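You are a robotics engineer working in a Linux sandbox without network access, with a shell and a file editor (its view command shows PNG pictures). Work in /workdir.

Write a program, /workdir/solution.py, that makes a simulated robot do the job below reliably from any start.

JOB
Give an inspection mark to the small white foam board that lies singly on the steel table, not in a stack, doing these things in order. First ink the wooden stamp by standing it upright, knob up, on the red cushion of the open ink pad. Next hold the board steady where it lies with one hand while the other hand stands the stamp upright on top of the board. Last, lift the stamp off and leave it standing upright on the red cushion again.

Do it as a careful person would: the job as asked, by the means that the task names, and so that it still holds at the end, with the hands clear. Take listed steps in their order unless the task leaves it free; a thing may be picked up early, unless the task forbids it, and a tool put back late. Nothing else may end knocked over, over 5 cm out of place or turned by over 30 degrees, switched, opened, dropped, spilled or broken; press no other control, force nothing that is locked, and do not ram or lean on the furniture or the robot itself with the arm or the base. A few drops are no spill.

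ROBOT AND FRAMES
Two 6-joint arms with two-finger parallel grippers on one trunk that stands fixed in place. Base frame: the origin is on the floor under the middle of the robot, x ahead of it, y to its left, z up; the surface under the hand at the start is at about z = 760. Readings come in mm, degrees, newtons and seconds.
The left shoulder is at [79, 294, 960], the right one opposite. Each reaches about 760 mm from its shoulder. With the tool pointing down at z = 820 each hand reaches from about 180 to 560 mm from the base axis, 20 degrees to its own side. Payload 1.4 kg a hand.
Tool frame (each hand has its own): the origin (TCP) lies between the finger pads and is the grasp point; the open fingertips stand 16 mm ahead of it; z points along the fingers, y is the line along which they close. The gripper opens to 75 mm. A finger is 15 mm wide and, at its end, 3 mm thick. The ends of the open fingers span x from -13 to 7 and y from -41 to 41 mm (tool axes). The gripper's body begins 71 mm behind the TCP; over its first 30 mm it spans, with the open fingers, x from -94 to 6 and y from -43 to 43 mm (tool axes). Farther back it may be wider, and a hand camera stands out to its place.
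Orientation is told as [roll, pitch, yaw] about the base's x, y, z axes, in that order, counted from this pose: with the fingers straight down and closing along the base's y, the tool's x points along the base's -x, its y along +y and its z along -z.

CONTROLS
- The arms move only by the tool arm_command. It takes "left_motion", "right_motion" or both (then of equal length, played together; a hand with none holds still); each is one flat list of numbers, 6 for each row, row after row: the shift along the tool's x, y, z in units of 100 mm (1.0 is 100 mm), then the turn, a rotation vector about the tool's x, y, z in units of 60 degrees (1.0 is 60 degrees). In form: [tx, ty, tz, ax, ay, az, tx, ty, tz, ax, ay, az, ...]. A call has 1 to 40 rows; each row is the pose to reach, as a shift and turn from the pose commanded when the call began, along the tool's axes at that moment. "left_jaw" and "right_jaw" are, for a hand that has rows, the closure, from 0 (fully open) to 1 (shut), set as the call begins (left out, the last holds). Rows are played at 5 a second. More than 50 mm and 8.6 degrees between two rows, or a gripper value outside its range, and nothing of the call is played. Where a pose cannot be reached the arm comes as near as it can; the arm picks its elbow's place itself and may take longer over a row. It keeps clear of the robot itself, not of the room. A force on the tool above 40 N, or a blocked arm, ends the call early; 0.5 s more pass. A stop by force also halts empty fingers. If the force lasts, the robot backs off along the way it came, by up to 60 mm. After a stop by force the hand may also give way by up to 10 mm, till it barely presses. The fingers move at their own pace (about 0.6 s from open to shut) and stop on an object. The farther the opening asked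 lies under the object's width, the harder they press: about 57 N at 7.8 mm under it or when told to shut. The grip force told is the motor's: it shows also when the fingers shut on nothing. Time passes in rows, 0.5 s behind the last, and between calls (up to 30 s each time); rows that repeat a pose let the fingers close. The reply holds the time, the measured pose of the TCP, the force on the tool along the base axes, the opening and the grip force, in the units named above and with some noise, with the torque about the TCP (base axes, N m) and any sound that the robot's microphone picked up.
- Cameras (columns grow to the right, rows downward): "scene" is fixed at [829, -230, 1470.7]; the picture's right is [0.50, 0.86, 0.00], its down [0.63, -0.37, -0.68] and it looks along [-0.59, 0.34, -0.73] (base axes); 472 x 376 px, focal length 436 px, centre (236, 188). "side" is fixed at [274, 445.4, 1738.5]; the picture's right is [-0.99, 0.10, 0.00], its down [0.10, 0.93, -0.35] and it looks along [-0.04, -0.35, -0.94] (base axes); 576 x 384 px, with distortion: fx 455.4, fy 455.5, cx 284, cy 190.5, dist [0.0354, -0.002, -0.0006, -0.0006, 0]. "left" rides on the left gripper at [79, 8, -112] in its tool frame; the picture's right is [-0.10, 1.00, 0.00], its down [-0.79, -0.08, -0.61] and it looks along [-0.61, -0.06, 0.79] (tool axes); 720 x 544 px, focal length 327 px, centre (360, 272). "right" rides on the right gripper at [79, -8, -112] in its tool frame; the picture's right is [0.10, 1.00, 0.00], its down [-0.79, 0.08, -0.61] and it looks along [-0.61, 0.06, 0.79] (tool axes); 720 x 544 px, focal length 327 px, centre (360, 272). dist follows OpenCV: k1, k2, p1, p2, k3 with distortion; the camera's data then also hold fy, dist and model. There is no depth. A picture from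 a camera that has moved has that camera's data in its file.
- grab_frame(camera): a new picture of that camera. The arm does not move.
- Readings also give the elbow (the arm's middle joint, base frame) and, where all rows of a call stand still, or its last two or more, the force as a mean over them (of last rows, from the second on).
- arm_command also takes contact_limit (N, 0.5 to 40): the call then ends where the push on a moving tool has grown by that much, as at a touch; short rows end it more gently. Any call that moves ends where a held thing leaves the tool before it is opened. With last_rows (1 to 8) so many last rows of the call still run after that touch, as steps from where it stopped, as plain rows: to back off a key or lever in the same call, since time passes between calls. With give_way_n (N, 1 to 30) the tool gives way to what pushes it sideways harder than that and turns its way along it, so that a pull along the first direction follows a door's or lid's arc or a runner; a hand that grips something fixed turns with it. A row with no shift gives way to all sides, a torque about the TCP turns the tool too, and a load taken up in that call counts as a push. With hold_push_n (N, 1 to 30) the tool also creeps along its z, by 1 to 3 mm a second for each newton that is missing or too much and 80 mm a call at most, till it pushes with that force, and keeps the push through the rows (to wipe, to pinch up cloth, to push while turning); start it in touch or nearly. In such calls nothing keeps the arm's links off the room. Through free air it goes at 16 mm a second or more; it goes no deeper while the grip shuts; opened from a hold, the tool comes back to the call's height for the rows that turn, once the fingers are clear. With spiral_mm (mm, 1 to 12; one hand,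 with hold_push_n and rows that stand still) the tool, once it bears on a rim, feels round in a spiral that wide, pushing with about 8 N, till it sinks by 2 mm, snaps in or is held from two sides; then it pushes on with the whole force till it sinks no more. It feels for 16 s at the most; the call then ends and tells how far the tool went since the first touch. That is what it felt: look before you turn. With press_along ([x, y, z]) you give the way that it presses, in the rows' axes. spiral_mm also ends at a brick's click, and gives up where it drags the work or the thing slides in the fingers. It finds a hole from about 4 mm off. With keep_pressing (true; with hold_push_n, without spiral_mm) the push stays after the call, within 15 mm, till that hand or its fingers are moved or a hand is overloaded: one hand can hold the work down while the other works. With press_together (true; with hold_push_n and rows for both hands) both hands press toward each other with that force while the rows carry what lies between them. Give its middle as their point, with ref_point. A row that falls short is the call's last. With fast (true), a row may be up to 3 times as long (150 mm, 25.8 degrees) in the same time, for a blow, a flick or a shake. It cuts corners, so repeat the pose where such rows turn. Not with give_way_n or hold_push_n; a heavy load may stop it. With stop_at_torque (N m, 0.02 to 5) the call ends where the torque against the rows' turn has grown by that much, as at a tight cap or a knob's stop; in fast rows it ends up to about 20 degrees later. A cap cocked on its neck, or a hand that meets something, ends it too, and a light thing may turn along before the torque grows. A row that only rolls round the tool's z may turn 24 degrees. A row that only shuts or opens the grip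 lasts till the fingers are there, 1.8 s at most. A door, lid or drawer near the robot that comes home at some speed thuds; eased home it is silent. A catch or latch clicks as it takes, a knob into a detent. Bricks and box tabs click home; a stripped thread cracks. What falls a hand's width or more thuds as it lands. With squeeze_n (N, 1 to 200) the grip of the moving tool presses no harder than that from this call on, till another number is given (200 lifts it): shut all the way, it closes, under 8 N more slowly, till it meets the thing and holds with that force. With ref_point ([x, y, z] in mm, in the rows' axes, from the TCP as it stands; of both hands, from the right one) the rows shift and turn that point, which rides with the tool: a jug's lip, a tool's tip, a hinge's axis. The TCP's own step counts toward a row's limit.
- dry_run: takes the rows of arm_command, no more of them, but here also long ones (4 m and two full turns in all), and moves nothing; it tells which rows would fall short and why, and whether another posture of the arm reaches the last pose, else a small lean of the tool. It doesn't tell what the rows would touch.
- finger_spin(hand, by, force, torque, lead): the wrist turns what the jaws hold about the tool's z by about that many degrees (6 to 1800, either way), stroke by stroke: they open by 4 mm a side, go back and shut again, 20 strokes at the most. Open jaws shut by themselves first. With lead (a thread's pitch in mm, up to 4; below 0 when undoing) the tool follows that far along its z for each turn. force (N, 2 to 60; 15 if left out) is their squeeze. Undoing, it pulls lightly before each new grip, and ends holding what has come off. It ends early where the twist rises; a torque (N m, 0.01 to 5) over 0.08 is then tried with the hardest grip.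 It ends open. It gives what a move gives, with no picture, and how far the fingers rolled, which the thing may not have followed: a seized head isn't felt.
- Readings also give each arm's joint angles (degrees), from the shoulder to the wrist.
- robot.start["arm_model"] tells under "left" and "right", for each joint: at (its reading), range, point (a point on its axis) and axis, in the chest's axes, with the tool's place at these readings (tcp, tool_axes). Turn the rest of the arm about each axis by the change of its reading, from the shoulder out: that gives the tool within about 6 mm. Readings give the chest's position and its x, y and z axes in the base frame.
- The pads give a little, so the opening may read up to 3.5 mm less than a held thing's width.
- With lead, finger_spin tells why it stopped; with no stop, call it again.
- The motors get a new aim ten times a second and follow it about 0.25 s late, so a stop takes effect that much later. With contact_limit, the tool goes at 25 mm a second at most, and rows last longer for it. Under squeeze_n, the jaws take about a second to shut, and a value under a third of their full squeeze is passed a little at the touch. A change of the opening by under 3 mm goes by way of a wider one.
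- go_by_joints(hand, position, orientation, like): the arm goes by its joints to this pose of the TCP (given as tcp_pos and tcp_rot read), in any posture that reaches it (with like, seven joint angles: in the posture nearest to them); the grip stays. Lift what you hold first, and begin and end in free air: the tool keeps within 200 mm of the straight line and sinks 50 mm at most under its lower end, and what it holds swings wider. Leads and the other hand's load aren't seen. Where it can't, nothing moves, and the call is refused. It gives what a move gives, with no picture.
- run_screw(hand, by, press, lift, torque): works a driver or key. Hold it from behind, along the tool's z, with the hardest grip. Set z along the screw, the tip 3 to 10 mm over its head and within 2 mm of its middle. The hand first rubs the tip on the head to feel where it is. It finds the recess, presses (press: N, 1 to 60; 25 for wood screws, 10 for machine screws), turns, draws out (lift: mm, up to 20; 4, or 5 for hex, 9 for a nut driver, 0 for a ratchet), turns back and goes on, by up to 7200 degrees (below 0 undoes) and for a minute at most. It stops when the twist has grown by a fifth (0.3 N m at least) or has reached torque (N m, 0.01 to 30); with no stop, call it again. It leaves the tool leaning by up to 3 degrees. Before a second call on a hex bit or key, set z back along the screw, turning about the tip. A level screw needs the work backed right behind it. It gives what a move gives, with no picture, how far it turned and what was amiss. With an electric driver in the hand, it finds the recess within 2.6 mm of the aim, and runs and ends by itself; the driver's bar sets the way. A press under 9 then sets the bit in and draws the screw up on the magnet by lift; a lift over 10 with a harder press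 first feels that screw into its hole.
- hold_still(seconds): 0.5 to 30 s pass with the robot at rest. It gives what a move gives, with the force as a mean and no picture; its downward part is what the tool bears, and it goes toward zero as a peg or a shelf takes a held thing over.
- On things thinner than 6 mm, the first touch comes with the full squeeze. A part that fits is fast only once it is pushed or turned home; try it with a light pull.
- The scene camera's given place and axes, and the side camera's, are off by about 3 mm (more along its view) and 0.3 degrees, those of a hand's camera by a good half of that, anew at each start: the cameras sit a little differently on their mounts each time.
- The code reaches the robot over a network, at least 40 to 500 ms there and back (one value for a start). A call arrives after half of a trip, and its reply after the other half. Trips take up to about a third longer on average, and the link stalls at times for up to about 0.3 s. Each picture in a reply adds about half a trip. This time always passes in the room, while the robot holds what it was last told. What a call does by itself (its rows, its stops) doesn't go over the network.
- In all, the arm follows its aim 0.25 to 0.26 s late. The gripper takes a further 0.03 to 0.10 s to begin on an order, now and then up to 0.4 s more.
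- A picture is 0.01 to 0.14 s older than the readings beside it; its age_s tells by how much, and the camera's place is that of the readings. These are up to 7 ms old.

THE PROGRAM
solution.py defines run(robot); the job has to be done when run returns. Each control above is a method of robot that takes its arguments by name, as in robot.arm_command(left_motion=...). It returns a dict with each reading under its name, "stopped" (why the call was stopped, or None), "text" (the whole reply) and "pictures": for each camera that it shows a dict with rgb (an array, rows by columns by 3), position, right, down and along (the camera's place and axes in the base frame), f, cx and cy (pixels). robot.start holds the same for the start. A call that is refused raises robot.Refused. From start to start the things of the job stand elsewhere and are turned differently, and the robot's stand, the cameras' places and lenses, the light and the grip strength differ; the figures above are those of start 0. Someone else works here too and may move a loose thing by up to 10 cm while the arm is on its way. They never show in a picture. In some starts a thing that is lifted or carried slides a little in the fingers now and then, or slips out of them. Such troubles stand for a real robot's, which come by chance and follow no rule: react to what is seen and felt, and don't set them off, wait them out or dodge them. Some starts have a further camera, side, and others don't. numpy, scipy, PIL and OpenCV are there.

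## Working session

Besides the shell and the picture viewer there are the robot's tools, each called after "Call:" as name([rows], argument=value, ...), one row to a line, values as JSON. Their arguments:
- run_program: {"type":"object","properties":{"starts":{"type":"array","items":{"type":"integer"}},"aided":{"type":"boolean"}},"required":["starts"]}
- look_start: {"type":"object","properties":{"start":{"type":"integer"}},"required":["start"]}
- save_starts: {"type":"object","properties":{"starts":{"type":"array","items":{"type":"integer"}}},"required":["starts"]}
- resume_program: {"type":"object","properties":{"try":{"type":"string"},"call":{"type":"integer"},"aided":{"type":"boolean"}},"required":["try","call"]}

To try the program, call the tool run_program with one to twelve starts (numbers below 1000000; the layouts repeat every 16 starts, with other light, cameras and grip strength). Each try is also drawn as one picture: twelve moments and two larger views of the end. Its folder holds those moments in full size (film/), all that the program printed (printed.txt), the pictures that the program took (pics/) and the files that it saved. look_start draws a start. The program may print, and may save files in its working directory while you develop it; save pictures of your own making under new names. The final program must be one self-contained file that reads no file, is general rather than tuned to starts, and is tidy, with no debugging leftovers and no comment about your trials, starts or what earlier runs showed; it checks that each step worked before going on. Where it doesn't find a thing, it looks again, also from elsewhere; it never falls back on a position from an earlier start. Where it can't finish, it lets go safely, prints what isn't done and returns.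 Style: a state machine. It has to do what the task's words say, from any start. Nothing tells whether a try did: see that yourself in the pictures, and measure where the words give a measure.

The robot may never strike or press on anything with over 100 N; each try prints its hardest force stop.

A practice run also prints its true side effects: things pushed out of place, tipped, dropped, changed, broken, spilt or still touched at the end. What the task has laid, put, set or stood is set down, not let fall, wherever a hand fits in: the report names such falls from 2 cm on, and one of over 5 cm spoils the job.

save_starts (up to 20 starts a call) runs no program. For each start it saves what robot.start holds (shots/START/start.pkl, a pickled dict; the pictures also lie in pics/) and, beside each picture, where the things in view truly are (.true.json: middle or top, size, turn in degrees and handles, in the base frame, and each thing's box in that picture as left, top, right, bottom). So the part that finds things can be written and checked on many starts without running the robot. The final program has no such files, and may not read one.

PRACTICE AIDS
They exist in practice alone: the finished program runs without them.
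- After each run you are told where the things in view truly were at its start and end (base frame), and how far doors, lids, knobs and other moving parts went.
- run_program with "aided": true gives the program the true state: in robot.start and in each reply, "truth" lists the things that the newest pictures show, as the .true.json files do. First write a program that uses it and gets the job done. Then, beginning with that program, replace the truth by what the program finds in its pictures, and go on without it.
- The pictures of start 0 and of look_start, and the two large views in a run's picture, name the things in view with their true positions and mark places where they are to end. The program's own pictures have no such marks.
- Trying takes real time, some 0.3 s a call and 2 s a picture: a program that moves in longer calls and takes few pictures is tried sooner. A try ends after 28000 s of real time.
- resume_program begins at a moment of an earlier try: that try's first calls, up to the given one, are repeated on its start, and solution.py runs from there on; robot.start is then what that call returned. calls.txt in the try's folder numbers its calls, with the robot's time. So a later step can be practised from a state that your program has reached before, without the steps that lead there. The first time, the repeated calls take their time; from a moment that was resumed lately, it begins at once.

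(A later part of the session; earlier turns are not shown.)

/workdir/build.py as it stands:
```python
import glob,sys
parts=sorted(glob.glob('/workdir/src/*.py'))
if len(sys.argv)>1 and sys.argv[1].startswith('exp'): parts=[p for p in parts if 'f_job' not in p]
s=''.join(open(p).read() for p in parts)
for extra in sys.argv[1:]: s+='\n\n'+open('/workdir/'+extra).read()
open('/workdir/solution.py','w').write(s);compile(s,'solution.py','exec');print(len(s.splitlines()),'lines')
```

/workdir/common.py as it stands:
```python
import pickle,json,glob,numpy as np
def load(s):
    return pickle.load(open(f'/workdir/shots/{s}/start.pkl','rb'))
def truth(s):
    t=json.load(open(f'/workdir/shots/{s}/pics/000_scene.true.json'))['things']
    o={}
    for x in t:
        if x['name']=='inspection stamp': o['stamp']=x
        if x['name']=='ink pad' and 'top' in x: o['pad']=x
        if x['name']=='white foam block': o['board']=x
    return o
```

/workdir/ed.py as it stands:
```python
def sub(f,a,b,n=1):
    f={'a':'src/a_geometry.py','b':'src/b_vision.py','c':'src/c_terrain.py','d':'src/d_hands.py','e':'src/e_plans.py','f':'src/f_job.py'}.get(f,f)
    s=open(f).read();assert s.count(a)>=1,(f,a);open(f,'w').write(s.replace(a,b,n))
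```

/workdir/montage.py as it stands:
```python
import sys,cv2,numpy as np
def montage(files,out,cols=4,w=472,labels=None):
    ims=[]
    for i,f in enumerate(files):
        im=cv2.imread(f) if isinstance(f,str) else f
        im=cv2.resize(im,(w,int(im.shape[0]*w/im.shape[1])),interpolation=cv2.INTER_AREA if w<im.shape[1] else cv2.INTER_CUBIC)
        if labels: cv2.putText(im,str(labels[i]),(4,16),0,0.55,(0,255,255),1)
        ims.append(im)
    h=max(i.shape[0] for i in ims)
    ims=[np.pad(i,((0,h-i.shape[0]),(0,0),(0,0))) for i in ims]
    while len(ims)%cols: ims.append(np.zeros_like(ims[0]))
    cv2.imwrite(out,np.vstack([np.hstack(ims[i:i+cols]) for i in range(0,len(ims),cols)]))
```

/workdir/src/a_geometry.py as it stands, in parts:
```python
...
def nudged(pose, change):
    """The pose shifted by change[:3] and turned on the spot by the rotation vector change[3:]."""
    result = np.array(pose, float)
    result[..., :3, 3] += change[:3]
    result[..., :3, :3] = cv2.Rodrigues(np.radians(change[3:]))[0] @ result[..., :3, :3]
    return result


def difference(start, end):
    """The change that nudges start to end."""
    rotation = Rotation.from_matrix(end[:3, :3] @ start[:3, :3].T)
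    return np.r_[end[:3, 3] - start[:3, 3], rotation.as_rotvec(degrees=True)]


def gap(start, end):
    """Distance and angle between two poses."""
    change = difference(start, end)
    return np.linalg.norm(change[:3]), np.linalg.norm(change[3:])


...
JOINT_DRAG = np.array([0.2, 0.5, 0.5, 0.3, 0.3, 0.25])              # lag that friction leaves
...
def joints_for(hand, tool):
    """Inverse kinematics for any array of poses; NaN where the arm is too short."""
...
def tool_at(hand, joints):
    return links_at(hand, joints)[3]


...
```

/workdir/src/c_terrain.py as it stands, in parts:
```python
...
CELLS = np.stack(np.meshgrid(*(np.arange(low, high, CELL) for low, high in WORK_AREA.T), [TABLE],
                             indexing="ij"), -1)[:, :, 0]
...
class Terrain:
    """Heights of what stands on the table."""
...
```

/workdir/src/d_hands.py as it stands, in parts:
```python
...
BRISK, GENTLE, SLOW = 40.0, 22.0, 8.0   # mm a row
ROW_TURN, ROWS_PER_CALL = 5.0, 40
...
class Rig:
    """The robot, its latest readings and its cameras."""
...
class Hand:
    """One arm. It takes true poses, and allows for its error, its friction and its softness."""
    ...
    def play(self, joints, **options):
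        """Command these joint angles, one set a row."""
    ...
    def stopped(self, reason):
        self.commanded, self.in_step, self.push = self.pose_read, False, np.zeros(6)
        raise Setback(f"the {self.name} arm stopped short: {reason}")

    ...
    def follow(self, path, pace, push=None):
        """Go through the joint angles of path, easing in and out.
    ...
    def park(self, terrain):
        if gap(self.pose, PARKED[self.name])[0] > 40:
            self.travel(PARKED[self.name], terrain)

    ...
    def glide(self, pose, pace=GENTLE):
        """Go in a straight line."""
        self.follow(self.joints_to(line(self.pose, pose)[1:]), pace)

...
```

Call:
run_program(starts=[14], aided=true)

```text
start 14: the program ran to its end; ended at 130 s after 102 calls; force stops 0; side effects: none; picture: runs/015_start14/film.png
truly, at the start (base frame, mm): inspection stamp middle [387.0, -210.0, 798.0], turned 141.0 degrees; ink pad top [262.0, 211.0, 774.0], turned -78.0 degrees; white foam block middle [531.0, -106.0, 777.0], turned -100.0 degrees; ink pad middle [297.0, 219.0, 768.0], turned -78.0 degrees; count key middle [489.0, -258.0, 797.0], slid to -0.0 (shut 0.0, open 5.0); zero key middle [489.0, -297.0, 797.0], slid to -0.0 (shut 0.0, open 5.0); tally counter middle [505.0, -275.0, 783.0], turned -90.0 degrees; check scale tare button middle [496.0, -511.0, 779.0], slid to -0.0 (shut 0.0, open 2.0); second hooked bottom flap middle [530.0, 406.0, 773.0], turned to 2.5 degrees (shut 90.0, open 0.0); second hooked bottom flap middle [543.0, 408.0, 789.0], turned to 3.7 degrees (shut 90.0, open 0.0); second hooked bottom flap middle [541.0, 410.0, 786.0], turned to 3.5 degrees (shut 90.0, open 0.0); second hooked bottom flap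 middle [532.0, 408.0, 770.0], turned to 2.2 degrees (shut 90.0, open 0.0); check scale middle [585.0, -460.0, 769.0], turned -93.0 degrees; second hooked bottom flap middle [540.0, 412.0, 783.0], turned to 2.7 degrees (shut 90.0, open 0.0); second hooked bottom flap middle [539.0, 413.0, 779.0], turned to 2.5 degrees (shut 90.0, open 0.0); second hooked bottom flap middle [559.0, 407.0, 791.0], turned to 2.5 degrees (shut 90.0, open 0.0)
truly, at the end (base frame, mm): inspection stamp middle [387.0, -210.0, 798.0], turned 141.0 degrees; ink pad top [262.0, 211.0, 774.0], turned -78.0 degrees; white foam block middle [531.0, -106.0, 777.0], turned -100.0 degrees; zero key middle [489.0, -297.0, 797.0], slid to -0.0 (shut 0.0, open 5.0); tally counter middle [505.0, -275.0, 783.0], turned -90.0 degrees; count key middle [489.0, -258.0, 797.0], slid to -0.0 (shut 0.0, open 5.0); ink pad middle [297.0, 219.0, 768.0], turned -78.0 degrees; check scale middle [585.0, -460.0, 769.0], turned -93.0 degrees; check scale tare button middle [496.0, -511.0, 779.0], slid to -0.0 (shut 0.0, open 2.0); foam offcut middle [765.0, -500.0, 766.0], turned -87.0 degrees; second hooked bottom flap middle [530.0, 406.0, 773.0], turned to 2.5 degrees (shut 90.0, open 0.0); second hooked bottom flap middle [543.0, 408.0, 789.0], turned to 3.7 degrees (shut 90.0, open 0.0); second hooked bottom flap middle [541.0, 410.0, 786.0], turned to 3.5 degrees (shut 90.0, open 0.0); second hooked bottom flap middle [532.0, 408.0, 770.0], turned to 2.2 degrees (shut 90.0, open 0.0); second hooked bottom flap middle [540.0, 412.0, 783.0], turned to 2.7 degrees (shut 90.0, open 0.0); second hooked bottom flap middle [539.0, 413.0, 779.0], turned to 2.5 degrees (shut 90.0, open 0.0)
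truly, parts that move: count key slides from 0 (shut) to 5 (open) mm: -0 at the start, -0 to -0 on the way, -0 at the end; zero key slides from 0 (shut) to 5 (open) mm: -0 at the start, -0 to -0 on the way, -0 at the end; check scale tare button slides from 0 (shut) to 2 (open) mm: -0 at the start, -0 to -0 on the way, -0 at the end; second hooked bottom flap turns from 90 (shut) to 0 (open) degrees: 2.5 at the start, 2.5 to 2.5 on the way, 2.5 at the end; second hooked bottom flap turns from 90 (shut) to 0 (open) degrees: 3.7 at the start, 3.7 to 3.7 on the way, 3.7 at the end; second hooked bottom flap turns from 90 (shut) to 0 (open) degrees: 3.5 at the start, 3.5 to 3.5 on the way, 3.5 at the end; second hooked bottom flap turns from 90 (shut) to 0 (open) degrees: 2.2 at the start, 2.2 to 2.2 on the way, 2.2 at the end; second hooked bottom flap turns from 90 (shut) to 0 (open) degrees: 2.7 at the start, 2.7 to 2.7 on the way, 2.7 at the end
```

```bash
cd /workdir && python - <<'EOF'
import pickle,numpy as np
np.set_printoptions(precision=2,suppress=True,linewidth=200,floatmode='fixed',sign=' ')
L=pickle.load(open('runs/015_start14/fr.pkl','rb'))
p=None
for h,d,st,rows,c,q in L:
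    print(h[0],f'{d*st:5.2f} {rows}','lag',c-q,'moved',q-p if p is not None else '');p=q
EOF
```

```text
r -0.25 1 lag [ 0.08  0.29 -0.04  0.20  0.39 -0.42] moved 
r -0.25 1 lag [ 0.08  0.02  0.24 -0.27  0.03 -0.11] moved [-0.24  0.02 -0.03  0.22  0.11 -0.56]
r -0.25 1 lag [-0.13 -0.28 -0.42  0.32 -0.14 -0.32] moved [-0.04  0.05  0.91 -0.84 -0.08 -0.04]
r -0.25 1 lag [-0.23 -0.39 -0.24 -0.04 -0.16 -0.26] moved [-0.16 -0.14  0.07  0.11 -0.23 -0.31]
r -0.25 1 lag [-0.25 -0.66  0.01  0.17 -0.29 -0.29] moved [-0.22  0.02  0.00 -0.46 -0.12 -0.22]
r -0.25 1 lag [-0.26 -0.60 -0.10 -0.06 -0.21 -0.55] moved [-0.25 -0.30  0.36 -0.02 -0.33  0.01]
r -0.25 1 lag [-0.18 -0.70 -0.22 -0.02 -0.50 -0.32] moved [-0.32 -0.16  0.37 -0.29  0.04 -0.48]
r -0.25 1 lag [-0.29 -0.52 -0.30  0.06 -0.30 -0.37] moved [-0.15 -0.43  0.33 -0.33 -0.45 -0.19]
r -0.25 1 lag [ 0.03 -0.73 -0.06 -0.29 -0.56  0.00] moved [-0.57 -0.03  0.01  0.10  0.01 -0.63]
r -0.25 1 lag [-0.21 -0.78  0.03 -0.15 -0.17 -0.29] moved [-0.01 -0.21  0.15 -0.40 -0.64  0.04]
r -0.25 1 lag [-0.04 -1.05  0.39 -0.44 -0.46 -0.12] moved [-0.41  0.02 -0.10  0.05  0.04 -0.42]
r -0.25 1 lag [-0.14 -1.05  0.28 -0.19 -0.14 -0.25] moved [-0.16 -0.25  0.36 -0.50 -0.57 -0.11]
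r -0.25 1 lag [-0.23 -1.22  0.67 -0.53 -0.37 -0.24] moved [-0.16 -0.07 -0.14  0.09 -0.02 -0.26]
r -0.25 1 lag [-0.33 -0.68 -0.01 -0.10 -0.17 -0.33] moved [-0.15 -0.79  0.92 -0.69 -0.45 -0.16]
r  0.00 0 lag [-0.33 -0.76  0.12 -0.21 -0.15 -0.38] moved [ 0.00  0.08 -0.13  0.12 -0.02  0.05]
r  0.25 1 lag [-0.13 -0.47 -0.24 -0.08  0.06 -0.09] moved [ 0.05 -0.04  0.12  0.11  0.04 -0.05]
r  0.25 1 lag [-0.01 -0.21 -0.29  0.05  0.28 -0.01] moved [ 0.13 -0.01 -0.21  0.12  0.03  0.18]
r  0.25 1 lag [ 0.08 -0.03 -0.44  0.21  0.36  0.07] moved [ 0.16  0.08 -0.10  0.09  0.17  0.17]
r  0.25 1 lag [ 0.09 -0.00  0.40 -0.53  0.52  0.23] moved [ 0.23  0.22 -1.09  0.99  0.09  0.09]
r  0.25 1 lag [ 0.15  0.24  0.26 -0.38  0.31  0.22] moved [ 0.20  0.01 -0.11  0.10  0.46  0.26]
r  0.25 1 lag [ 0.15  0.44 -0.32  0.22  0.48  0.07] moved [ 0.25  0.06  0.33 -0.35  0.07  0.40]
r  0.25 1 lag [ 0.31  0.64 -0.55  0.36  0.18  0.23] moved [ 0.09  0.05 -0.02  0.11  0.55  0.09]
r  0.25 1 lag [ 0.36  0.74 -0.31 -0.07  0.25  0.53] moved [ 0.20  0.15 -0.49  0.68  0.18 -0.05]
r  0.25 1 lag [ 0.41  0.89 -0.46  0.02  0.37  0.47] moved [ 0.21  0.10 -0.11  0.16  0.13  0.31]
r  0.25 1 lag [ 0.36  0.75 -0.54  0.17  0.40  0.57] moved [ 0.30  0.39 -0.17  0.09  0.22  0.15]
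r  0.25 1 lag [ 0.24  0.40 -0.17  0.15  0.35  0.30] moved [ 0.37  0.59 -0.61  0.28  0.31  0.53]
r  0.25 1 lag [ 0.27  0.31  0.20 -0.07  0.36  0.49] moved [ 0.21  0.34 -0.62  0.46  0.24  0.06]
r  0.25 1 lag [ 0.20  0.51 -0.14  0.06  0.41  0.21] moved [ 0.32  0.05  0.09  0.13  0.21  0.52]
r  0.25 1 lag [ 0.29  0.79 -0.47  0.16  0.40  0.46] moved [ 0.16 -0.02  0.08  0.15  0.26  0.01]
r  0.00 0 lag [ 0.28  0.76 -0.43  0.14  0.40  0.44] moved [ 0.01  0.02 -0.04  0.01 -0.01  0.01]
r -1.00 4 lag [-0.34 -0.42  0.71 -0.64 -0.23 -0.22] moved [-0.39  0.18 -0.14 -0.22 -0.37 -0.33]
r -1.00 4 lag [-0.45 -1.22  0.65 -0.45 -0.16 -0.24] moved [-0.88 -0.20  1.06 -1.19 -1.07 -0.98]
r -1.00 4 lag [-0.13 -1.44  1.01 -0.60 -0.56 -0.36] moved [-1.32 -0.78  0.64 -0.84 -0.60 -0.88]
r -1.00 4 lag [-0.17 -0.99  0.35 -0.26 -0.57 -0.41] moved [-0.96 -1.44  1.66 -1.35 -0.99 -0.95]
r  0.00 0 lag [-0.19 -0.93  0.21 -0.14 -0.52 -0.52] moved [ 0.01 -0.06  0.14 -0.12 -0.05  0.11]
r  1.00 4 lag [ 0.21  0.04 -0.47  0.11  0.54  0.22] moved [ 0.60  0.03 -0.32  0.76 -0.06  0.26]
r  1.00 4 lag [ 0.14  0.85 -0.93  0.40  0.71  0.06] moved [ 1.07  0.19 -0.54  0.70  0.83  1.15]
r  1.00 4 lag [ 0.22  1.21 -1.40  0.90  0.45  0.28] moved [ 0.92  0.64 -0.54  0.51  1.26  0.79]
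r  1.00 4 lag [ 0.21  0.89 -0.57  0.13  0.48  0.17] moved [ 1.01  1.32 -1.83  1.76  0.96  1.11]
r  0.00 0 lag [ 0.19  0.86 -0.60  0.03  0.33  0.21] moved [ 0.02  0.03  0.03  0.10  0.15 -0.03]
r -4.00 8 lag [-0.21 -0.75 -0.16 -0.31 -0.29 -0.34] moved [-3.60 -2.40  3.56 -3.66 -3.38 -3.45]
r  0.00 0 lag [-0.19 -0.74 -0.13 -0.26 -0.24 -0.17] moved [-0.02 -0.00 -0.02 -0.06 -0.05 -0.17]
r  4.00 8 lag [ 0.20  0.69 -0.24 -0.02  0.61  0.46] moved [ 3.61  2.56 -3.89  3.76  3.14  3.37]
r  0.00 0 lag [ 0.22  0.69 -0.23  0.01  0.52  0.43] moved [-0.02  0.00 -0.00 -0.03  0.10  0.03]
r -4.00 2 lag [-0.07 -0.48 -0.44  0.06 -0.37 -0.35] moved [-3.71 -2.83  4.21 -4.04 -3.12 -3.22]
r  0.00 0 lag [-0.06 -0.43 -0.57  0.18 -0.33 -0.43] moved [-0.01 -0.05  0.13 -0.12 -0.04  0.09]
r  4.00 2 lag [ 0.20  0.61 -0.25  0.16  0.61  0.16] moved [ 3.74  2.96 -4.33  4.02  3.06  3.41]
r  0.00 0 lag [ 0.20  0.54 -0.08  0.01  0.57  0.26] moved [ 0.00  0.07 -0.17  0.15  0.04 -0.10]
l -0.25 1 lag [-0.08 -0.31  0.37 -0.13 -0.08 -0.44] moved [ 28.24 -69.41  75.63   3.91 -82.10 161.86]
l -0.25 1 lag [ 0.07 -0.54  0.64 -0.25 -0.39  0.01] moved [-0.40 -0.02 -0.02 -0.13  0.07 -0.70]
l -0.25 1 lag [ 0.12 -0.07  0.06  0.40 -0.44  0.48] moved [-0.29 -0.73  0.83 -0.90 -0.20 -0.72]
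l -0.25 1 lag [ 0.06 -0.40  0.36 -0.12 -0.58 -0.02] moved [-0.20  0.08 -0.06  0.27 -0.11  0.25]
l -0.25 1 lag [ 0.12 -0.01  0.11  0.21 -0.31  0.42] moved [-0.30 -0.63  0.50 -0.58 -0.52 -0.69]
l -0.25 1 lag [ 0.05 -0.23  0.19 -0.05 -0.44  0.03] moved [-0.19 -0.03  0.18  0.01 -0.12  0.14]
l -0.25 1 lag [ 0.13 -0.18  0.36 -0.11 -0.61  0.40] moved [-0.33 -0.30  0.07 -0.19 -0.08 -0.62]
l -0.25 1 lag [ 0.19 -0.33  0.49 -0.12 -0.74  0.32] moved [-0.31 -0.10  0.12 -0.24 -0.12 -0.17]
l -0.25 1 lag [ 0.10 -0.04  0.21  0.12 -0.43  0.30] moved [-0.15 -0.54  0.53 -0.49 -0.56 -0.23]
l -0.25 1 lag [-0.16 -0.32  0.44 -0.27 -0.47 -0.28] moved [ 0.00  0.04  0.02  0.14 -0.21  0.33]
l -0.25 1 lag [-0.01 -0.20  0.50 -0.06 -0.57  0.14] moved [-0.40 -0.37  0.19 -0.46 -0.15 -0.67]
l -0.25 1 lag [ 0.06  0.23 -0.00  0.30 -0.65  0.44] moved [-0.32 -0.69  0.75 -0.61 -0.17 -0.55]
l -0.25 1 lag [-0.20 -0.23  0.23 -0.24 -0.22 -0.21] moved [ 0.01  0.22  0.02  0.29 -0.68  0.41]
l -0.25 1 lag [-0.07 -0.33  0.27  0.12 -0.48  0.20] moved [-0.38 -0.16  0.21 -0.61  0.00 -0.66]
l  0.00 0 lag [-0.04 -0.31  0.26  0.16 -0.49  0.25] moved [-0.03 -0.02  0.02 -0.04  0.01 -0.05]
l  0.25 1 lag [ 0.02 -0.14  0.01  0.36 -0.21  0.36] moved [ 0.19  0.08 -0.00  0.04 -0.03  0.14]
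l  0.25 1 lag [ 0.06  0.08 -0.20  0.40  0.00  0.11] moved [ 0.21  0.03 -0.04  0.22  0.04  0.50]
l  0.25 1 lag [ 0.03 -0.06 -0.41  0.32  0.24 -0.18] moved [ 0.28  0.39 -0.04  0.32  0.01  0.54]
l  0.25 1 lag [ 0.29  0.22 -0.61  0.54  0.15  0.50] moved [-0.01 -0.03 -0.05  0.03  0.34 -0.43]
l  0.25 1 lag [ 0.37  0.30 -0.85  0.76  0.31  0.35] moved [ 0.17  0.17 -0.01  0.03  0.09  0.40]
l  0.25 1 lag [ 0.19  0.21 -0.73  0.71  0.42  0.42] moved [ 0.43  0.34 -0.36  0.30  0.14  0.18]
l  0.25 1 lag [ 0.05 -0.09 -0.47  0.07  0.53 -0.29] moved [ 0.39  0.55 -0.52  0.89  0.13  0.96]
l  0.25 1 lag [ 0.40  0.22 -0.68  0.47  0.49  0.51] moved [-0.10 -0.06 -0.04 -0.15  0.30 -0.55]
l  0.25 1 lag [ 0.57  0.39 -0.53  0.84  0.03  0.95] moved [ 0.08  0.08 -0.39 -0.12  0.71 -0.20]
l  0.25 1 lag [ 0.11 -0.02 -0.16  0.02  0.24  0.15] moved [ 0.71  0.66 -0.62  1.06  0.04  1.05]
l  0.25 1 lag [ 0.24  0.11 -0.45  0.29  0.31  0.40] moved [ 0.12  0.12  0.04 -0.02  0.18 -0.00]
l  0.25 1 lag [ 0.14  0.16 -0.60  0.33  0.54  0.20] moved [ 0.35  0.20 -0.10  0.21  0.02  0.45]
l  0.25 1 lag [ 0.28  0.06 -0.35  0.02  0.16  0.02] moved [ 0.11  0.35 -0.50  0.56  0.63  0.44]
l  0.25 1 lag [ 0.42  0.13 -0.49  0.22  0.19  0.58] moved [ 0.11  0.18 -0.11  0.05  0.21 -0.31]
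l  0.00 0 lag [ 0.42  0.13 -0.47  0.20  0.19  0.58] moved [ 0.00 -0.00 -0.02  0.02  0.00  0.00]
l -1.00 4 lag [ 0.03 -0.18  0.19 -0.01 -0.53  0.03] moved [-0.61 -0.69  0.34 -0.79 -0.27 -0.45]
l -1.00 4 lag [-0.09 -0.53  0.59 -0.43 -0.51 -0.03] moved [-0.88 -0.65  0.61 -0.58 -1.02 -0.94]
l -1.00 4 lag [-0.04 -0.74  0.89 -0.47 -0.78 -0.02] moved [-1.06 -0.79  0.69 -0.96 -0.73 -1.00]
l -1.00 4 lag [ 0.17 -0.22  0.22  0.36 -0.62  0.53] moved [-1.21 -1.52  1.67 -1.83 -1.17 -1.56]
l  0.00 0 lag [ 0.17 -0.35  0.30  0.24 -0.62  0.39] moved [ 0.00  0.13 -0.08  0.13 -0.00  0.15]
l  1.00 4 lag [ 0.04 -0.14 -0.42  0.03  0.20 -0.31] moved [ 1.13  0.80 -0.28  1.20  0.19  1.69]
l  1.00 4 lag [ 0.17  0.08 -0.42  0.25  0.18  0.19] moved [ 0.87  0.78 -1.00  0.78  1.01  0.50]
l  1.00 4 lag [ 0.23  0.41 -0.77  0.50  0.50  0.33] moved [ 0.93  0.67 -0.65  0.75  0.68  0.86]
l  1.00 4 lag [ 0.18  0.36 -0.73  0.54  0.22  0.14] moved [ 1.06  1.05 -1.04  0.96  1.28  1.19]
l  0.00 0 lag [ 0.14  0.23 -0.64  0.42  0.26 -0.08] moved [ 0.04  0.13 -0.09  0.13 -0.04  0.22]
l -4.00 8 lag [-0.31 -0.33  0.29 -0.12 -0.58 -0.16] moved [-3.55 -3.45  3.07 -3.46 -3.16 -3.92]
l  0.00 0 lag [-0.28 -0.30  0.28 -0.09 -0.59 -0.10] moved [-0.03 -0.02  0.02 -0.04  0.01 -0.05]
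l  4.00 8 lag [ 0.22 -0.37 -0.41  0.48  0.10  0.42] moved [ 3.50  4.06 -3.32  3.43  3.31  3.48]
l  0.00 0 lag [ 0.19 -0.34 -0.42  0.47  0.14  0.35] moved [ 0.02 -0.03  0.01  0.01 -0.04  0.07]
l -4.00 2 lag [-0.37  0.08  0.16 -0.48 -0.47 -0.21] moved [-3.43 -4.42  3.42 -3.05 -3.39 -3.45]
l  0.00 0 lag [-0.37  0.17  0.06 -0.36 -0.38 -0.27] moved [-0.00 -0.09  0.09 -0.13 -0.10  0.06]
l  4.00 2 lag [-0.14  0.29 -0.54 -0.10  0.42 -0.47] moved [ 3.77  3.88 -3.40  3.74  3.20  4.21]
l  0.00 0 lag [-0.23  0.26 -0.52 -0.11  0.30 -0.48] moved [ 0.09  0.03 -0.02  0.02  0.12  0.00]
```

```bash
cd /workdir && python - <<'EOF'
from dev import *
np.set_printoptions(precision=2,suppress=True,linewidth=200,floatmode='fixed',sign=' ')
L=pickle.load(open('runs/015_start14/fr.pkl','rb'))
p=None
for h,d,st,rows,c,q in L[:32]+L[48:80]:
    h={'r':'right','l':'left'}[h[0]]
    C,Q=tool_at(h,c),tool_at(h,q)
    print(h[0],f'{d*st:5.2f} {rows}','cmd-read',difference(Q,C),'cmdstep',difference(p[0],C) if p is not None else '', 'moved',difference(p[1],Q) if p is not None else '');p=(C,Q)
EOF
sed -n 5,9p runs/015_start14/calls.txt | cut -c1-400
```

```text
r -0.25 1 cmd-read [-0.55  1.87 -2.39  0.22  0.23  0.58] cmdstep  moved 
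r -0.25 1 cmd-read [ 0.18  0.77 -1.15 -0.02 -0.06  0.18] cmdstep [ 0.33 -3.20  1.04 -0.35 -0.34 -0.16] moved [-0.40 -2.10 -0.20 -0.12 -0.05  0.24]
r -0.25 1 cmd-read [ 0.79 -1.83  4.50 -0.30 -0.51  0.06] cmdstep [ 0.31 -3.20  1.05 -0.35 -0.34 -0.16] moved [-0.30 -0.60 -4.60 -0.08  0.10 -0.04]
r -0.25 1 cmd-read [ 1.48 -2.83  4.96 -0.32 -0.77 -0.09] cmdstep [ 0.29 -3.20  1.06 -0.36 -0.34 -0.16] moved [-0.40 -2.20  0.60 -0.33 -0.08 -0.01]
r -0.25 1 cmd-read [-0.16 -3.33  5.52 -0.44 -0.57 -0.15] cmdstep [ 0.26 -3.20  1.06 -0.36 -0.34 -0.16] moved [ 1.90 -2.70  0.50 -0.24 -0.53 -0.10]
r -0.25 1 cmd-read [ 1.28 -3.34  6.19 -0.51 -0.98  0.08] cmdstep [ 0.24 -3.21  1.07 -0.36 -0.33 -0.17] moved [-1.20 -3.20  0.40 -0.29  0.08 -0.40]
r -0.25 1 cmd-read [ 1.50 -3.45  7.47 -0.69 -1.02 -0.15] cmdstep [ 0.22 -3.21  1.08 -0.36 -0.33 -0.17] moved [ 0.00 -3.10 -0.20 -0.18 -0.29  0.07]
r -0.25 1 cmd-read [ 1.39 -3.86  6.35 -0.52 -0.89 -0.13] cmdstep [ 0.19 -3.21  1.08 -0.36 -0.33 -0.17] moved [ 0.30 -2.80  2.20 -0.53 -0.46 -0.19]
r -0.25 1 cmd-read [ 1.76 -1.57  7.24 -0.63 -1.02 -0.23] cmdstep [ 0.17 -3.21  1.09 -0.37 -0.33 -0.17] moved [-0.20 -5.50  0.20 -0.26 -0.19 -0.07]
r -0.25 1 cmd-read [ 0.91 -2.69  7.14 -0.39 -0.98 -0.06] cmdstep [ 0.15 -3.21  1.10 -0.37 -0.32 -0.17] moved [ 1.00 -2.10  1.20 -0.61 -0.36 -0.33]
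r -0.25 1 cmd-read [ 0.73 -1.90  7.74 -0.61 -1.08 -0.16] cmdstep [ 0.12 -3.22  1.10 -0.37 -0.32 -0.17] moved [ 0.30 -4.00  0.50 -0.16 -0.22 -0.06]
r -0.25 1 cmd-read [ 0.23 -1.82  8.25 -0.37 -1.04 -0.00] cmdstep [ 0.10 -3.22  1.11 -0.37 -0.32 -0.17] moved [ 0.60 -3.30  0.60 -0.61 -0.37 -0.33]
r -0.25 1 cmd-read [ 0.00 -3.34  7.96 -0.59 -1.13 -0.21] cmdstep [ 0.08 -3.22  1.11 -0.37 -0.32 -0.17] moved [ 0.30 -1.70  1.40 -0.16 -0.22  0.04]
r -0.25 1 cmd-read [ 0.66 -3.85  6.48 -0.41 -0.88 -0.15] cmdstep [ 0.05 -3.22  1.12 -0.37 -0.31 -0.17] moved [-0.60 -2.70  2.60 -0.55 -0.56 -0.23]
r  0.00 0 cmd-read [ 0.66 -3.85  6.58 -0.43 -0.97 -0.10] cmdstep [ 0.00  0.00  0.00  0.00  0.00  0.00] moved [ 0.00 -0.00 -0.10  0.02  0.08 -0.05]
r  0.25 1 cmd-read [ 1.40 -1.34  5.96 -0.10 -0.82 -0.04] cmdstep [-0.05  3.22 -1.12  0.37  0.31  0.17] moved [-0.80  0.70 -0.50  0.04  0.16  0.11]
r  0.25 1 cmd-read [ 1.03  0.58  3.75  0.18 -0.48  0.13] cmdstep [-0.08  3.22 -1.11  0.37  0.32  0.17] moved [ 0.30  1.30  1.10  0.10 -0.02  0.00]
r  0.25 1 cmd-read [ 0.93  1.70  2.84  0.32 -0.28  0.19] cmdstep [-0.10  3.22 -1.11  0.37  0.32  0.17] moved [ 0.00  2.10 -0.20  0.23  0.12  0.11]
r  0.25 1 cmd-read [ 0.41  2.41 -1.26  0.55 -0.09  0.15] cmdstep [-0.12  3.22 -1.10  0.37  0.32  0.17] moved [ 0.40  2.50  3.00  0.14  0.14  0.21]
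r  0.25 1 cmd-read [ 0.26  2.33 -3.06  0.39  0.19  0.11] cmdstep [-0.15  3.21 -1.10  0.37  0.32  0.17] moved [ 0.00  3.30  0.70  0.53  0.04  0.21]
r  0.25 1 cmd-read [ 0.19  2.84 -2.15  0.50  0.32  0.32] cmdstep [-0.17  3.21 -1.09  0.37  0.33  0.17] moved [-0.10  2.70 -2.00  0.25  0.20 -0.04]
r  0.25 1 cmd-read [ 0.40  3.55 -3.03  0.32  0.52  0.22] cmdstep [-0.19  3.21 -1.08  0.36  0.33  0.17] moved [-0.40  2.50 -0.20  0.55  0.12  0.27]
r  0.25 1 cmd-read [ 0.88  4.26 -4.71  0.50  0.56  0.06] cmdstep [-0.22  3.21 -1.08  0.36  0.33  0.17] moved [-0.70  2.50  0.60  0.18  0.30  0.32]
r  0.25 1 cmd-read [ 1.04  4.97 -5.28  0.59  0.62  0.21] cmdstep [-0.24  3.21 -1.07  0.36  0.33  0.17] moved [-0.40  2.50 -0.50  0.27  0.27  0.02]
r  0.25 1 cmd-read [ 0.68  4.67 -3.74  0.65  0.60  0.09] cmdstep [-0.26  3.20 -1.06  0.36  0.34  0.16] moved [ 0.10  3.50 -2.60  0.29  0.35  0.28]
r  0.25 1 cmd-read [-0.31  3.37 -2.70  0.48  0.48  0.16] cmdstep [-0.29  3.20 -1.06  0.36  0.34  0.16] moved [ 0.70  4.50 -2.10  0.53  0.46  0.10]
r  0.25 1 cmd-read [-1.02  3.87 -3.75  0.57  0.63  0.05] cmdstep [-0.31  3.20 -1.05  0.35  0.34  0.16] moved [ 0.40  2.70 -0.00  0.25  0.19  0.27]
r  0.25 1 cmd-read [-0.15  3.17 -3.69  0.49  0.49  0.21] cmdstep [-0.33  3.20 -1.04  0.35  0.34  0.16] moved [-1.20  3.90 -1.10  0.43  0.48  0.00]
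r  0.25 1 cmd-read [ 0.39  3.96 -4.42  0.59  0.65  0.10] cmdstep [-0.36  3.19 -1.04  0.35  0.35  0.16] moved [-0.90  2.40 -0.30  0.25  0.19  0.27]
r  0.00 0 cmd-read [ 0.29  3.86 -4.42  0.59  0.65  0.10] cmdstep [ 0.00  0.00  0.00  0.00  0.00  0.00] moved [ 0.10  0.10  0.00  0.00  0.00  0.00]
r -1.00 4 cmd-read [ 0.08 -3.93  0.46 -0.33 -0.43 -0.26] cmdstep [  1.28 -12.79   4.18  -1.41  -1.37  -0.65] moved [ 1.50 -5.00 -0.70 -0.49 -0.30 -0.29]
r -1.00 4 cmd-read [-0.11 -4.86  7.95 -0.37 -1.10 -0.34] cmdstep [  0.91 -12.83   4.29  -1.44  -1.33  -0.66] moved [  1.10 -11.90  -3.20  -1.41  -0.66  -0.58]
l -0.25 1 cmd-read [-1.25 -1.05 -0.79 -0.24  0.20  0.16] cmdstep [-308.94  610.51   36.76   42.23  -22.65 -127.98] moved [-307.80  606.70   45.50   41.30  -22.57 -128.98]
l -0.25 1 cmd-read [-1.41 -1.31 -0.65 -0.29 -0.29 -0.04] cmdstep [-0.25 -1.76  0.14 -0.24 -0.16 -0.17] moved [-0.10 -1.50  0.00 -0.20  0.33  0.03]
l -0.25 1 cmd-read [-0.97 -1.07  0.39 -0.32 -0.12 -0.28] cmdstep [-0.27 -1.76  0.14 -0.24 -0.16 -0.17] moved [-0.70 -2.00 -0.90 -0.20 -0.33  0.07]
l -0.25 1 cmd-read [-0.75 -1.53  0.53 -0.47 -0.34 -0.08] cmdstep [-0.28 -1.76  0.14 -0.24 -0.15 -0.17] moved [-0.50 -1.30  0.00 -0.10  0.07 -0.37]
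l -0.25 1 cmd-read [-0.65 -0.59 -0.13 -0.20 -0.11 -0.21] cmdstep [-0.29 -1.76  0.14 -0.24 -0.15 -0.18] moved [-0.40 -2.70  0.80 -0.51 -0.38 -0.05]
l -0.25 1 cmd-read [-0.36 -1.04  0.60 -0.34 -0.26 -0.09] cmdstep [-0.31 -1.75  0.14 -0.24 -0.15 -0.18] moved [-0.60 -1.30 -0.60 -0.10  0.00 -0.30]
l -0.25 1 cmd-read [-0.48 -1.20 -0.06 -0.39 -0.42 -0.27] cmdstep [-0.32 -1.75  0.14 -0.24 -0.15 -0.18] moved [-0.20 -1.60  0.80 -0.20  0.01  0.00]
l -0.25 1 cmd-read [-0.92 -1.45 -0.02 -0.53 -0.44 -0.21] cmdstep [-0.34 -1.75  0.14 -0.24 -0.15 -0.18] moved [ 0.10 -1.50  0.10 -0.10 -0.13 -0.25]
l -0.25 1 cmd-read [-0.77 -0.99 -0.29 -0.35 -0.09 -0.20] cmdstep [-0.35 -1.75  0.14 -0.25 -0.15 -0.19] moved [-0.50 -2.20  0.40 -0.42 -0.50 -0.19]
l -0.25 1 cmd-read [-0.94 -2.14 -0.25 -0.49 -0.11 -0.14] cmdstep [-0.37 -1.74  0.14 -0.25 -0.14 -0.19] moved [-0.20 -0.60  0.10 -0.11 -0.12 -0.25]
l -0.25 1 cmd-read [-1.42 -1.98 -0.92 -0.53 -0.07 -0.26] cmdstep [-0.38 -1.74  0.13 -0.25 -0.14 -0.19] moved [ 0.10 -1.90  0.80 -0.21 -0.18 -0.07]
l -0.25 1 cmd-read [-0.41 -1.52  0.21 -0.56 -0.03 -0.39] cmdstep [-0.40 -1.74  0.13 -0.25 -0.14 -0.19] moved [-1.40 -2.20 -1.00 -0.21 -0.18 -0.07]
l -0.25 1 cmd-read [-0.32 -1.45  0.15 -0.21 -0.15 -0.16] cmdstep [-0.41 -1.73  0.13 -0.25 -0.14 -0.19] moved [-0.50 -1.80  0.20 -0.60 -0.02 -0.42]
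l -0.25 1 cmd-read [-1.25 -1.88  0.38 -0.36 -0.24 -0.33] cmdstep [-0.42 -1.73  0.13 -0.25 -0.14 -0.20] moved [ 0.50 -1.30 -0.10 -0.10 -0.05 -0.02]
l  0.00 0 cmd-read [-1.25 -1.78  0.38 -0.36 -0.24 -0.33] cmdstep [ 0.00  0.00  0.00  0.00  0.00  0.00] moved [ 0.00 -0.10 -0.00 -0.00  0.00 -0.00]
l  0.25 1 cmd-read [-0.92 -0.75  0.45 -0.11 -0.10 -0.24] cmdstep [ 0.42  1.73 -0.13  0.25  0.14  0.20] moved [ 0.10  0.70 -0.20  0.00  0.00  0.10]
l  0.25 1 cmd-read [-0.41  0.08  0.41 -0.05  0.18  0.00] cmdstep [ 0.41  1.73 -0.13  0.25  0.14  0.19] moved [-0.10  0.90 -0.10  0.19 -0.14 -0.04]
l  0.25 1 cmd-read [ 0.28  0.82  1.58  0.18  0.07  0.20] cmdstep [ 0.40  1.74 -0.13  0.25  0.14  0.19] moved [-0.30  1.00 -1.30  0.02  0.25 -0.01]
l  0.25 1 cmd-read [ 0.96  1.86  1.85  0.31 -0.15  0.06] cmdstep [ 0.38  1.74 -0.13  0.25  0.14  0.19] moved [-0.30  0.70 -0.40  0.13  0.37  0.33]
l  0.25 1 cmd-read [ 1.03  2.61  2.31  0.36  0.07  0.27] cmdstep [ 0.37  1.74 -0.14  0.25  0.14  0.19] moved [ 0.30  1.00 -0.60  0.20 -0.08 -0.02]
l  0.25 1 cmd-read [ 0.68  2.05  1.88  0.49  0.03  0.08] cmdstep [ 0.35  1.75 -0.14  0.25  0.15  0.19] moved [ 0.70  2.30  0.30  0.11  0.18  0.37]
l  0.25 1 cmd-read [ 1.12  2.00  1.74  0.53 -0.07  0.37] cmdstep [ 0.34  1.75 -0.14  0.24  0.15  0.18] moved [-0.10  1.80  0.00  0.21  0.24 -0.11]
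l  0.25 1 cmd-read [ 1.34  3.36  1.70  0.66 -0.17  0.26] cmdstep [ 0.32  1.75 -0.14  0.24  0.15  0.18] moved [ 0.10  0.40 -0.10  0.11  0.25  0.29]
l  0.25 1 cmd-read [ 0.15  2.41  0.87  0.20  0.01  0.04] cmdstep [ 0.31  1.75 -0.14  0.24  0.15  0.18] moved [ 1.50  2.70  0.70  0.70 -0.02  0.40]
l  0.25 1 cmd-read [ 0.55  1.27  0.53  0.34 -0.16  0.09] cmdstep [ 0.29  1.76 -0.14  0.24  0.15  0.18] moved [-0.10  2.90  0.20  0.11  0.32  0.12]
l  0.25 1 cmd-read [ 0.93  2.13  1.29  0.48 -0.20  0.09] cmdstep [ 0.28  1.76 -0.14  0.24  0.15  0.17] moved [-0.10  0.90 -0.90  0.10  0.19  0.17]
l  0.25 1 cmd-read [ 1.09  2.39  1.45  0.62 -0.04  0.16] cmdstep [ 0.27  1.76 -0.14  0.24  0.16  0.17] moved [ 0.10  1.50 -0.30  0.10 -0.00  0.10]
l  0.25 1 cmd-read [ 1.25  2.05  1.41  0.25 -0.20  0.31] cmdstep [ 0.25  1.76 -0.14  0.24  0.16  0.17] moved [ 0.10  2.10 -0.10  0.60  0.32  0.02]
l  0.25 1 cmd-read [ 1.48  2.82  1.78  0.49 -0.44  0.12] cmdstep [ 0.24  1.77 -0.14  0.24  0.16  0.17] moved [ 0.00  1.00 -0.50  0.00  0.40  0.35]
l  0.00 0 cmd-read [ 1.48  2.82  1.68  0.49 -0.44  0.12] cmdstep [ 0.00  0.00  0.00  0.00  0.00  0.00] moved [ 0.00  0.00  0.10  0.00 -0.00 -0.00]
l -1.00 4 cmd-read [-0.45 -1.43  0.53 -0.46 -0.21 -0.13] cmdstep [-1.04 -7.05  0.55 -0.96 -0.63 -0.69] moved [ 0.90 -2.80  1.70 -0.00 -0.86 -0.42]
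l -1.00 4 cmd-read [-0.72 -1.95 -0.02 -0.33 -0.51 -0.23] cmdstep [-1.26 -7.01  0.55 -0.97 -0.60 -0.72] moved [-1.00 -6.50  1.10 -1.11 -0.30 -0.62]
5 13.5 s arm_command
6 14.4 s arm_command
7 15.2 s arm_command
8 16.0 s arm_command
9 16.8 s arm_command
```

```bash
cd /workdir && python - <<'EOF'
from ed import sub
sub('d','''        Each joint is commanded ahead by its lag. In free air the lag is measured anew at the end;
        on a way into contact, push holds the angles to add by then.
        """''','''        Each joint is commanded ahead by its lag, which builds up as it moves one way. In free air
        the lag is measured at the end; on a way into contact, push holds the angles to add by then.
        """''')
sub('d','''        rising = (np.diff(joints, axis=0) > 0).astype(int)
        commands = joints[1:] + self.lag[rising, range(6)]
        before, self.push = self.push, np.zeros(6) if push is None else push
        self.play(commands + before + share[1:, None] * (self.push - before))
        if push is not None:
            return
        if gap(tools[-1], self.pose_read)[0] > 30:
            self.stopped("it is far from its aim")
        self.lag[rising[-1], range(6)] = (commands[-1] - self.joints).clip(-2, 2)
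''','''        before, self.push = self.push, np.zeros(6) if push is None else push
        leads = [joints_for(self.name, self.commanded) - joints[0] - before]
        for step in np.diff(joints, axis=0):
            leads.append((leads[-1] + LAG_BUILD_UP * step).clip(*self.lag))
        commands = joints[1:] + leads[1:]
        self.play(commands + before + share[1:, None] * (self.push - before))
        if push is not None:
            return
        if gap(tools[-1], self.pose_read)[0] > 30:
            self.stopped("it is far from its aim")
        self.lag += 0.35 * (self.lag == leads[-1]) * (commands[-1] - self.joints - self.lag)
        self.lag = self.lag.clip(*np.multiply.outer([[-4, 0.2], [-0.2, 4]], JOINT_DRAG))
''')
sub('a','''JOINT_DRAG = np.array([0.2, 0.5, 0.5, 0.3, 0.3, 0.25])              # lag that friction leaves
''','''JOINT_DRAG = np.array([0.2, 0.5, 0.5, 0.3, 0.3, 0.25])              # lag that friction leaves
LAG_BUILD_UP = 2.5                                                  # per degree of travel
''')
EOF
cat > exp_st.py <<'EOF'
import pickle
def old_follow(self, path, pace, push=None):
    path = np.vstack([self.joints, path])
    tools = tool_at(self.name, path)
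    steps = np.array([gap(*pair) for pair in zip(tools, tools[1:])]) / (pace, ROW_TURN)
    marks = np.r_[0, np.cumsum(steps.max(1) + 1e-6)]
    share = np.linspace(0, 1, int(1.5 * marks[-1]) + 3)
    share = share * share * (3 - 2 * share)
    joints = np.array([np.interp(share * marks[-1], marks, angles) for angles in path.T]).T
    rising = (np.diff(joints, axis=0) > 0).astype(int)
    commands = joints[1:] + self.lag[rising, range(6)]
    self.play(commands)
    self.lag[rising[-1], range(6)] = (commands[-1] - self.joints).clip(-2, 2)
def run(robot):
    global LAG_BUILD_UP
    rig=Rig(robot);l,r=rig.hands
    T=Terrain({},np.zeros(CELLS.shape[:2],bool))
    l.park(T);r.park(T)
    log=[];new=Hand.follow
    for h,q in ((r,np.array([-5,38,62,51,30,-68.])),(l,np.array([23,-25,135,55,-52,93.]))):
        h.follow(np.linspace(h.joints,q,12)[1:],BRISK);home=tool_at(h.name,q)
        for mode in ('old',2.5,6.0,1.0):
            rng=np.random.default_rng(1);h.lag=np.array([-JOINT_DRAG, JOINT_DRAG])
            Hand.follow=old_follow if mode=='old' else new
            if mode!='old': LAG_BUILD_UP=mode
            for i in range(10):
                g=nudged(home,rng.normal(0,1,6)*[7,7,7,1.5,1.5,1.5]);res=[]
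                for k in range(3):
                    h.glide(g);res.append(gap(h.pose,g))
                log.append((h.name,mode,res,h.lag.copy()))
        Hand.follow=new
    pickle.dump(log,open('fr.pkl','wb'))
EOF
python build.py exp_st.py
```

```text
1167 lines
```

Call:
run_program(starts=[14,11], aided=true)

```text
start 14: the program ran to its end; ended at 278 s after 246 calls; force stops 0; side effects: none; picture: runs/016_start14/film.png
truly, at the start (base frame, mm): inspection stamp middle [387.0, -210.0, 798.0], turned 141.0 degrees; ink pad top [262.0, 211.0, 774.0], turned -78.0 degrees; white foam block middle [531.0, -106.0, 777.0], turned -100.0 degrees; ink pad middle [297.0, 219.0, 768.0], turned -78.0 degrees; count key middle [489.0, -258.0, 797.0], slid to -0.0 (shut 0.0, open 5.0); zero key middle [489.0, -297.0, 797.0], slid to -0.0 (shut 0.0, open 5.0); tally counter middle [505.0, -275.0, 783.0], turned -90.0 degrees; check scale tare button middle [496.0, -511.0, 779.0], slid to -0.0 (shut 0.0, open 2.0); second hooked bottom flap middle [530.0, 406.0, 773.0], turned to 2.5 degrees (shut 90.0, open 0.0); second hooked bottom flap middle [543.0, 408.0, 789.0], turned to 3.7 degrees (shut 90.0, open 0.0); second hooked bottom flap middle [541.0, 410.0, 786.0], turned to 3.5 degrees (shut 90.0, open 0.0); second hooked bottom flap middle [532.0, 408.0, 770.0], turned to 2.2 degrees (shut 90.0, open 0.0); check scale middle [585.0, -460.0, 769.0], turned -93.0 degrees; second hooked bottom flap middle [540.0, 412.0, 783.0], turned to 2.7 degrees (shut 90.0, open 0.0); second hooked bottom flap middle [539.0, 413.0, 779.0], turned to 2.5 degrees (shut 90.0, open 0.0); second hooked bottom flap middle [559.0, 407.0, 791.0],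 turned to 2.5 degrees (shut 90.0, open 0.0)
truly, at the end (base frame, mm): inspection stamp middle [387.0, -210.0, 798.0], turned 141.0 degrees; ink pad top [262.0, 211.0, 774.0], turned -78.0 degrees; white foam block middle [531.0, -106.0, 777.0], turned -100.0 degrees; ink pad middle [297.0, 219.0, 768.0], turned -78.0 degrees; zero key middle [489.0, -297.0, 797.0], slid to -0.0 (shut 0.0, open 5.0); count key middle [489.0, -258.0, 797.0], slid to -0.0 (shut 0.0, open 5.0); tally counter middle [505.0, -275.0, 783.0], turned -90.0 degrees; check scale middle [585.0, -460.0, 769.0], turned -93.0 degrees; check scale tare button middle [496.0, -511.0, 779.0], slid to -0.0 (shut 0.0, open 2.0); second hooked bottom flap middle [530.0, 406.0, 773.0], turned to 2.5 degrees (shut 90.0, open 0.0); second hooked bottom flap middle [543.0, 408.0, 789.0], turned to 3.7 degrees (shut 90.0, open 0.0); second hooked bottom flap middle [541.0, 410.0, 786.0], turned to 3.5 degrees (shut 90.0, open 0.0); second hooked bottom flap middle [532.0, 408.0, 770.0], turned to 2.2 degrees (shut 90.0, open 0.0); second hooked bottom flap middle [540.0, 412.0, 783.0], turned to 2.7 degrees (shut 90.0, open 0.0); foam offcut middle [765.0, -500.0, 766.0], turned -87.0 degrees; second hooked bottom flap middle [539.0, 413.0, 779.0], turned to 2.5 degrees (shut 90.0, open 0.0)
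truly, parts that move: count key slides from 0 (shut) to 5 (open) mm: -0 at the start, -0 to -0 on the way, -0 at the end; zero key slides from 0 (shut) to 5 (open) mm: -0 at the start, -0 to -0 on the way, -0 at the end; check scale tare button slides from 0 (shut) to 2 (open) mm: -0 at the start, -0 to -0 on the way, -0 at the end; second hooked bottom flap turns from 90 (shut) to 0 (open) degrees: 2.5 at the start, 2.5 to 2.5 on the way, 2.5 at the end; second hooked bottom flap turns from 90 (shut) to 0 (open) degrees: 3.7 at the start, 3.7 to 3.7 on the way, 3.7 at the end; second hooked bottom flap turns from 90 (shut) to 0 (open) degrees: 3.5 at the start, 3.5 to 3.5 on the way, 3.5 at the end; second hooked bottom flap turns from 90 (shut) to 0 (open) degrees: 2.2 at the start, 2.2 to 2.2 on the way, 2.2 at the end; second hooked bottom flap turns from 90 (shut) to 0 (open) degrees: 2.7 at the start, 2.7 to 2.7 on the way, 2.7 at the end

start 11: the program ran to its end; ended at 268 s after 246 calls; force stops 0; side effects: none; picture: runs/016_start11/film.png
truly, at the start (base frame, mm): inspection stamp middle [434.0, -161.0, 798.0], turned 15.0 degrees; ink pad top [390.0, 252.0, 774.0], turned -38.0 degrees; white foam block middle [421.0, 15.0, 777.0], turned -25.0 degrees; ink pad middle [412.0, 281.0, 768.0], turned -38.0 degrees; check scale tare button middle [496.0, -511.0, 779.0], slid to -0.0 (shut 0.0, open 2.0); zero key middle [489.0, -297.0, 797.0], slid to -0.0 (shut 0.0, open 5.0); count key middle [489.0, -258.0, 797.0], slid to -0.0 (shut 0.0, open 5.0); gold label sticker middle [495.0, -595.0, 760.0], turned -90.0 degrees; tally counter middle [505.0, -275.0, 783.0], turned -90.0 degrees; second hooked bottom flap middle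 [530.0, 406.0, 773.0], turned to 2.5 degrees (shut 90.0, open 0.0); second hooked bottom flap middle [543.0, 408.0, 789.0], turned to 3.7 degrees (shut 90.0, open 0.0); second hooked bottom flap middle [541.0, 410.0, 786.0], turned to 3.5 degrees (shut 90.0, open 0.0); second hooked bottom flap middle [540.0, 412.0, 783.0], turned to 2.7 degrees (shut 90.0, open 0.0); second hooked bottom flap middle [539.0, 413.0, 779.0], turned to 2.5 degrees (shut 90.0, open 0.0); second hooked bottom flap middle [559.0, 407.0, 791.0], turned to 2.5 degrees (shut 90.0, open 0.0); second hooked bottom flap middle [538.0, 415.0, 776.0], turned to 2.3 degrees (shut 90.0, open 0.0)
truly, at the end (base frame, mm): inspection stamp middle [434.0, -161.0, 798.0], turned 15.0 degrees; ink pad top [390.0, 252.0, 774.0], turned -38.0 degrees; white foam block middle [421.0, 15.0, 777.0], turned -25.0 degrees; zero key middle [489.0, -297.0, 797.0], slid to -0.0 (shut 0.0, open 5.0); count key middle [489.0, -258.0, 797.0], slid to -0.0 (shut 0.0, open 5.0); ink pad middle [412.0, 281.0, 768.0], turned -38.0 degrees; tally counter middle [505.0, -275.0, 783.0], turned -90.0 degrees; check scale middle [585.0, -460.0, 769.0], turned -93.0 degrees; check scale tare button middle [496.0, -511.0, 779.0], slid to -0.0 (shut 0.0, open 2.0); second hooked bottom flap middle [530.0, 406.0, 773.0], turned to 2.5 degrees (shut 90.0, open 0.0); second hooked bottom flap middle [543.0, 408.0, 789.0], turned to 3.7 degrees (shut 90.0, open 0.0); second hooked bottom flap middle [541.0, 410.0, 786.0], turned to 3.5 degrees (shut 90.0, open 0.0); second hooked bottom flap middle [540.0, 412.0, 783.0], turned to 2.7 degrees (shut 90.0, open 0.0); foam offcut middle [765.0, -500.0, 766.0], turned -87.0 degrees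; second hooked bottom flap middle [539.0, 413.0, 779.0], turned to 2.5 degrees (shut 90.0, open 0.0); bottom tongue flap middle [539.0, 430.0, 791.0], turned to -3.5 degrees (shut 90.0, open 0.0)
truly, parts that move: check scale tare button slides from 0 (shut) to 2 (open) mm: -0 at the start, -0 to -0 on the way, -0 at the end; zero key slides from 0 (shut) to 5 (open) mm: -0 at the start, -0 to -0 on the way, -0 at the end; count key slides from 0 (shut) to 5 (open) mm: -0 at the start, -0 to -0 on the way, -0 at the end; second hooked bottom flap turns from 90 (shut) to 0 (open) degrees: 2.5 at the start, 2.5 to 2.5 on the way, 2.5 at the end; second hooked bottom flap turns from 90 (shut) to 0 (open) degrees: 3.7 at the start, 3.7 to 3.7 on the way, 3.7 at the end; second hooked bottom flap turns from 90 (shut) to 0 (open) degrees: 3.5 at the start, 3.5 to 3.5 on the way, 3.5 at the end; second hooked bottom flap turns from 90 (shut) to 0 (open) degrees: 2.7 at the start, 2.7 to 2.7 on the way, 2.7 at the end; second hooked bottom flap turns from 90 (shut) to 0 (open) degrees: 2.5 at the start, 2.5 to 2.5 on the way, 2.5 at the end
```

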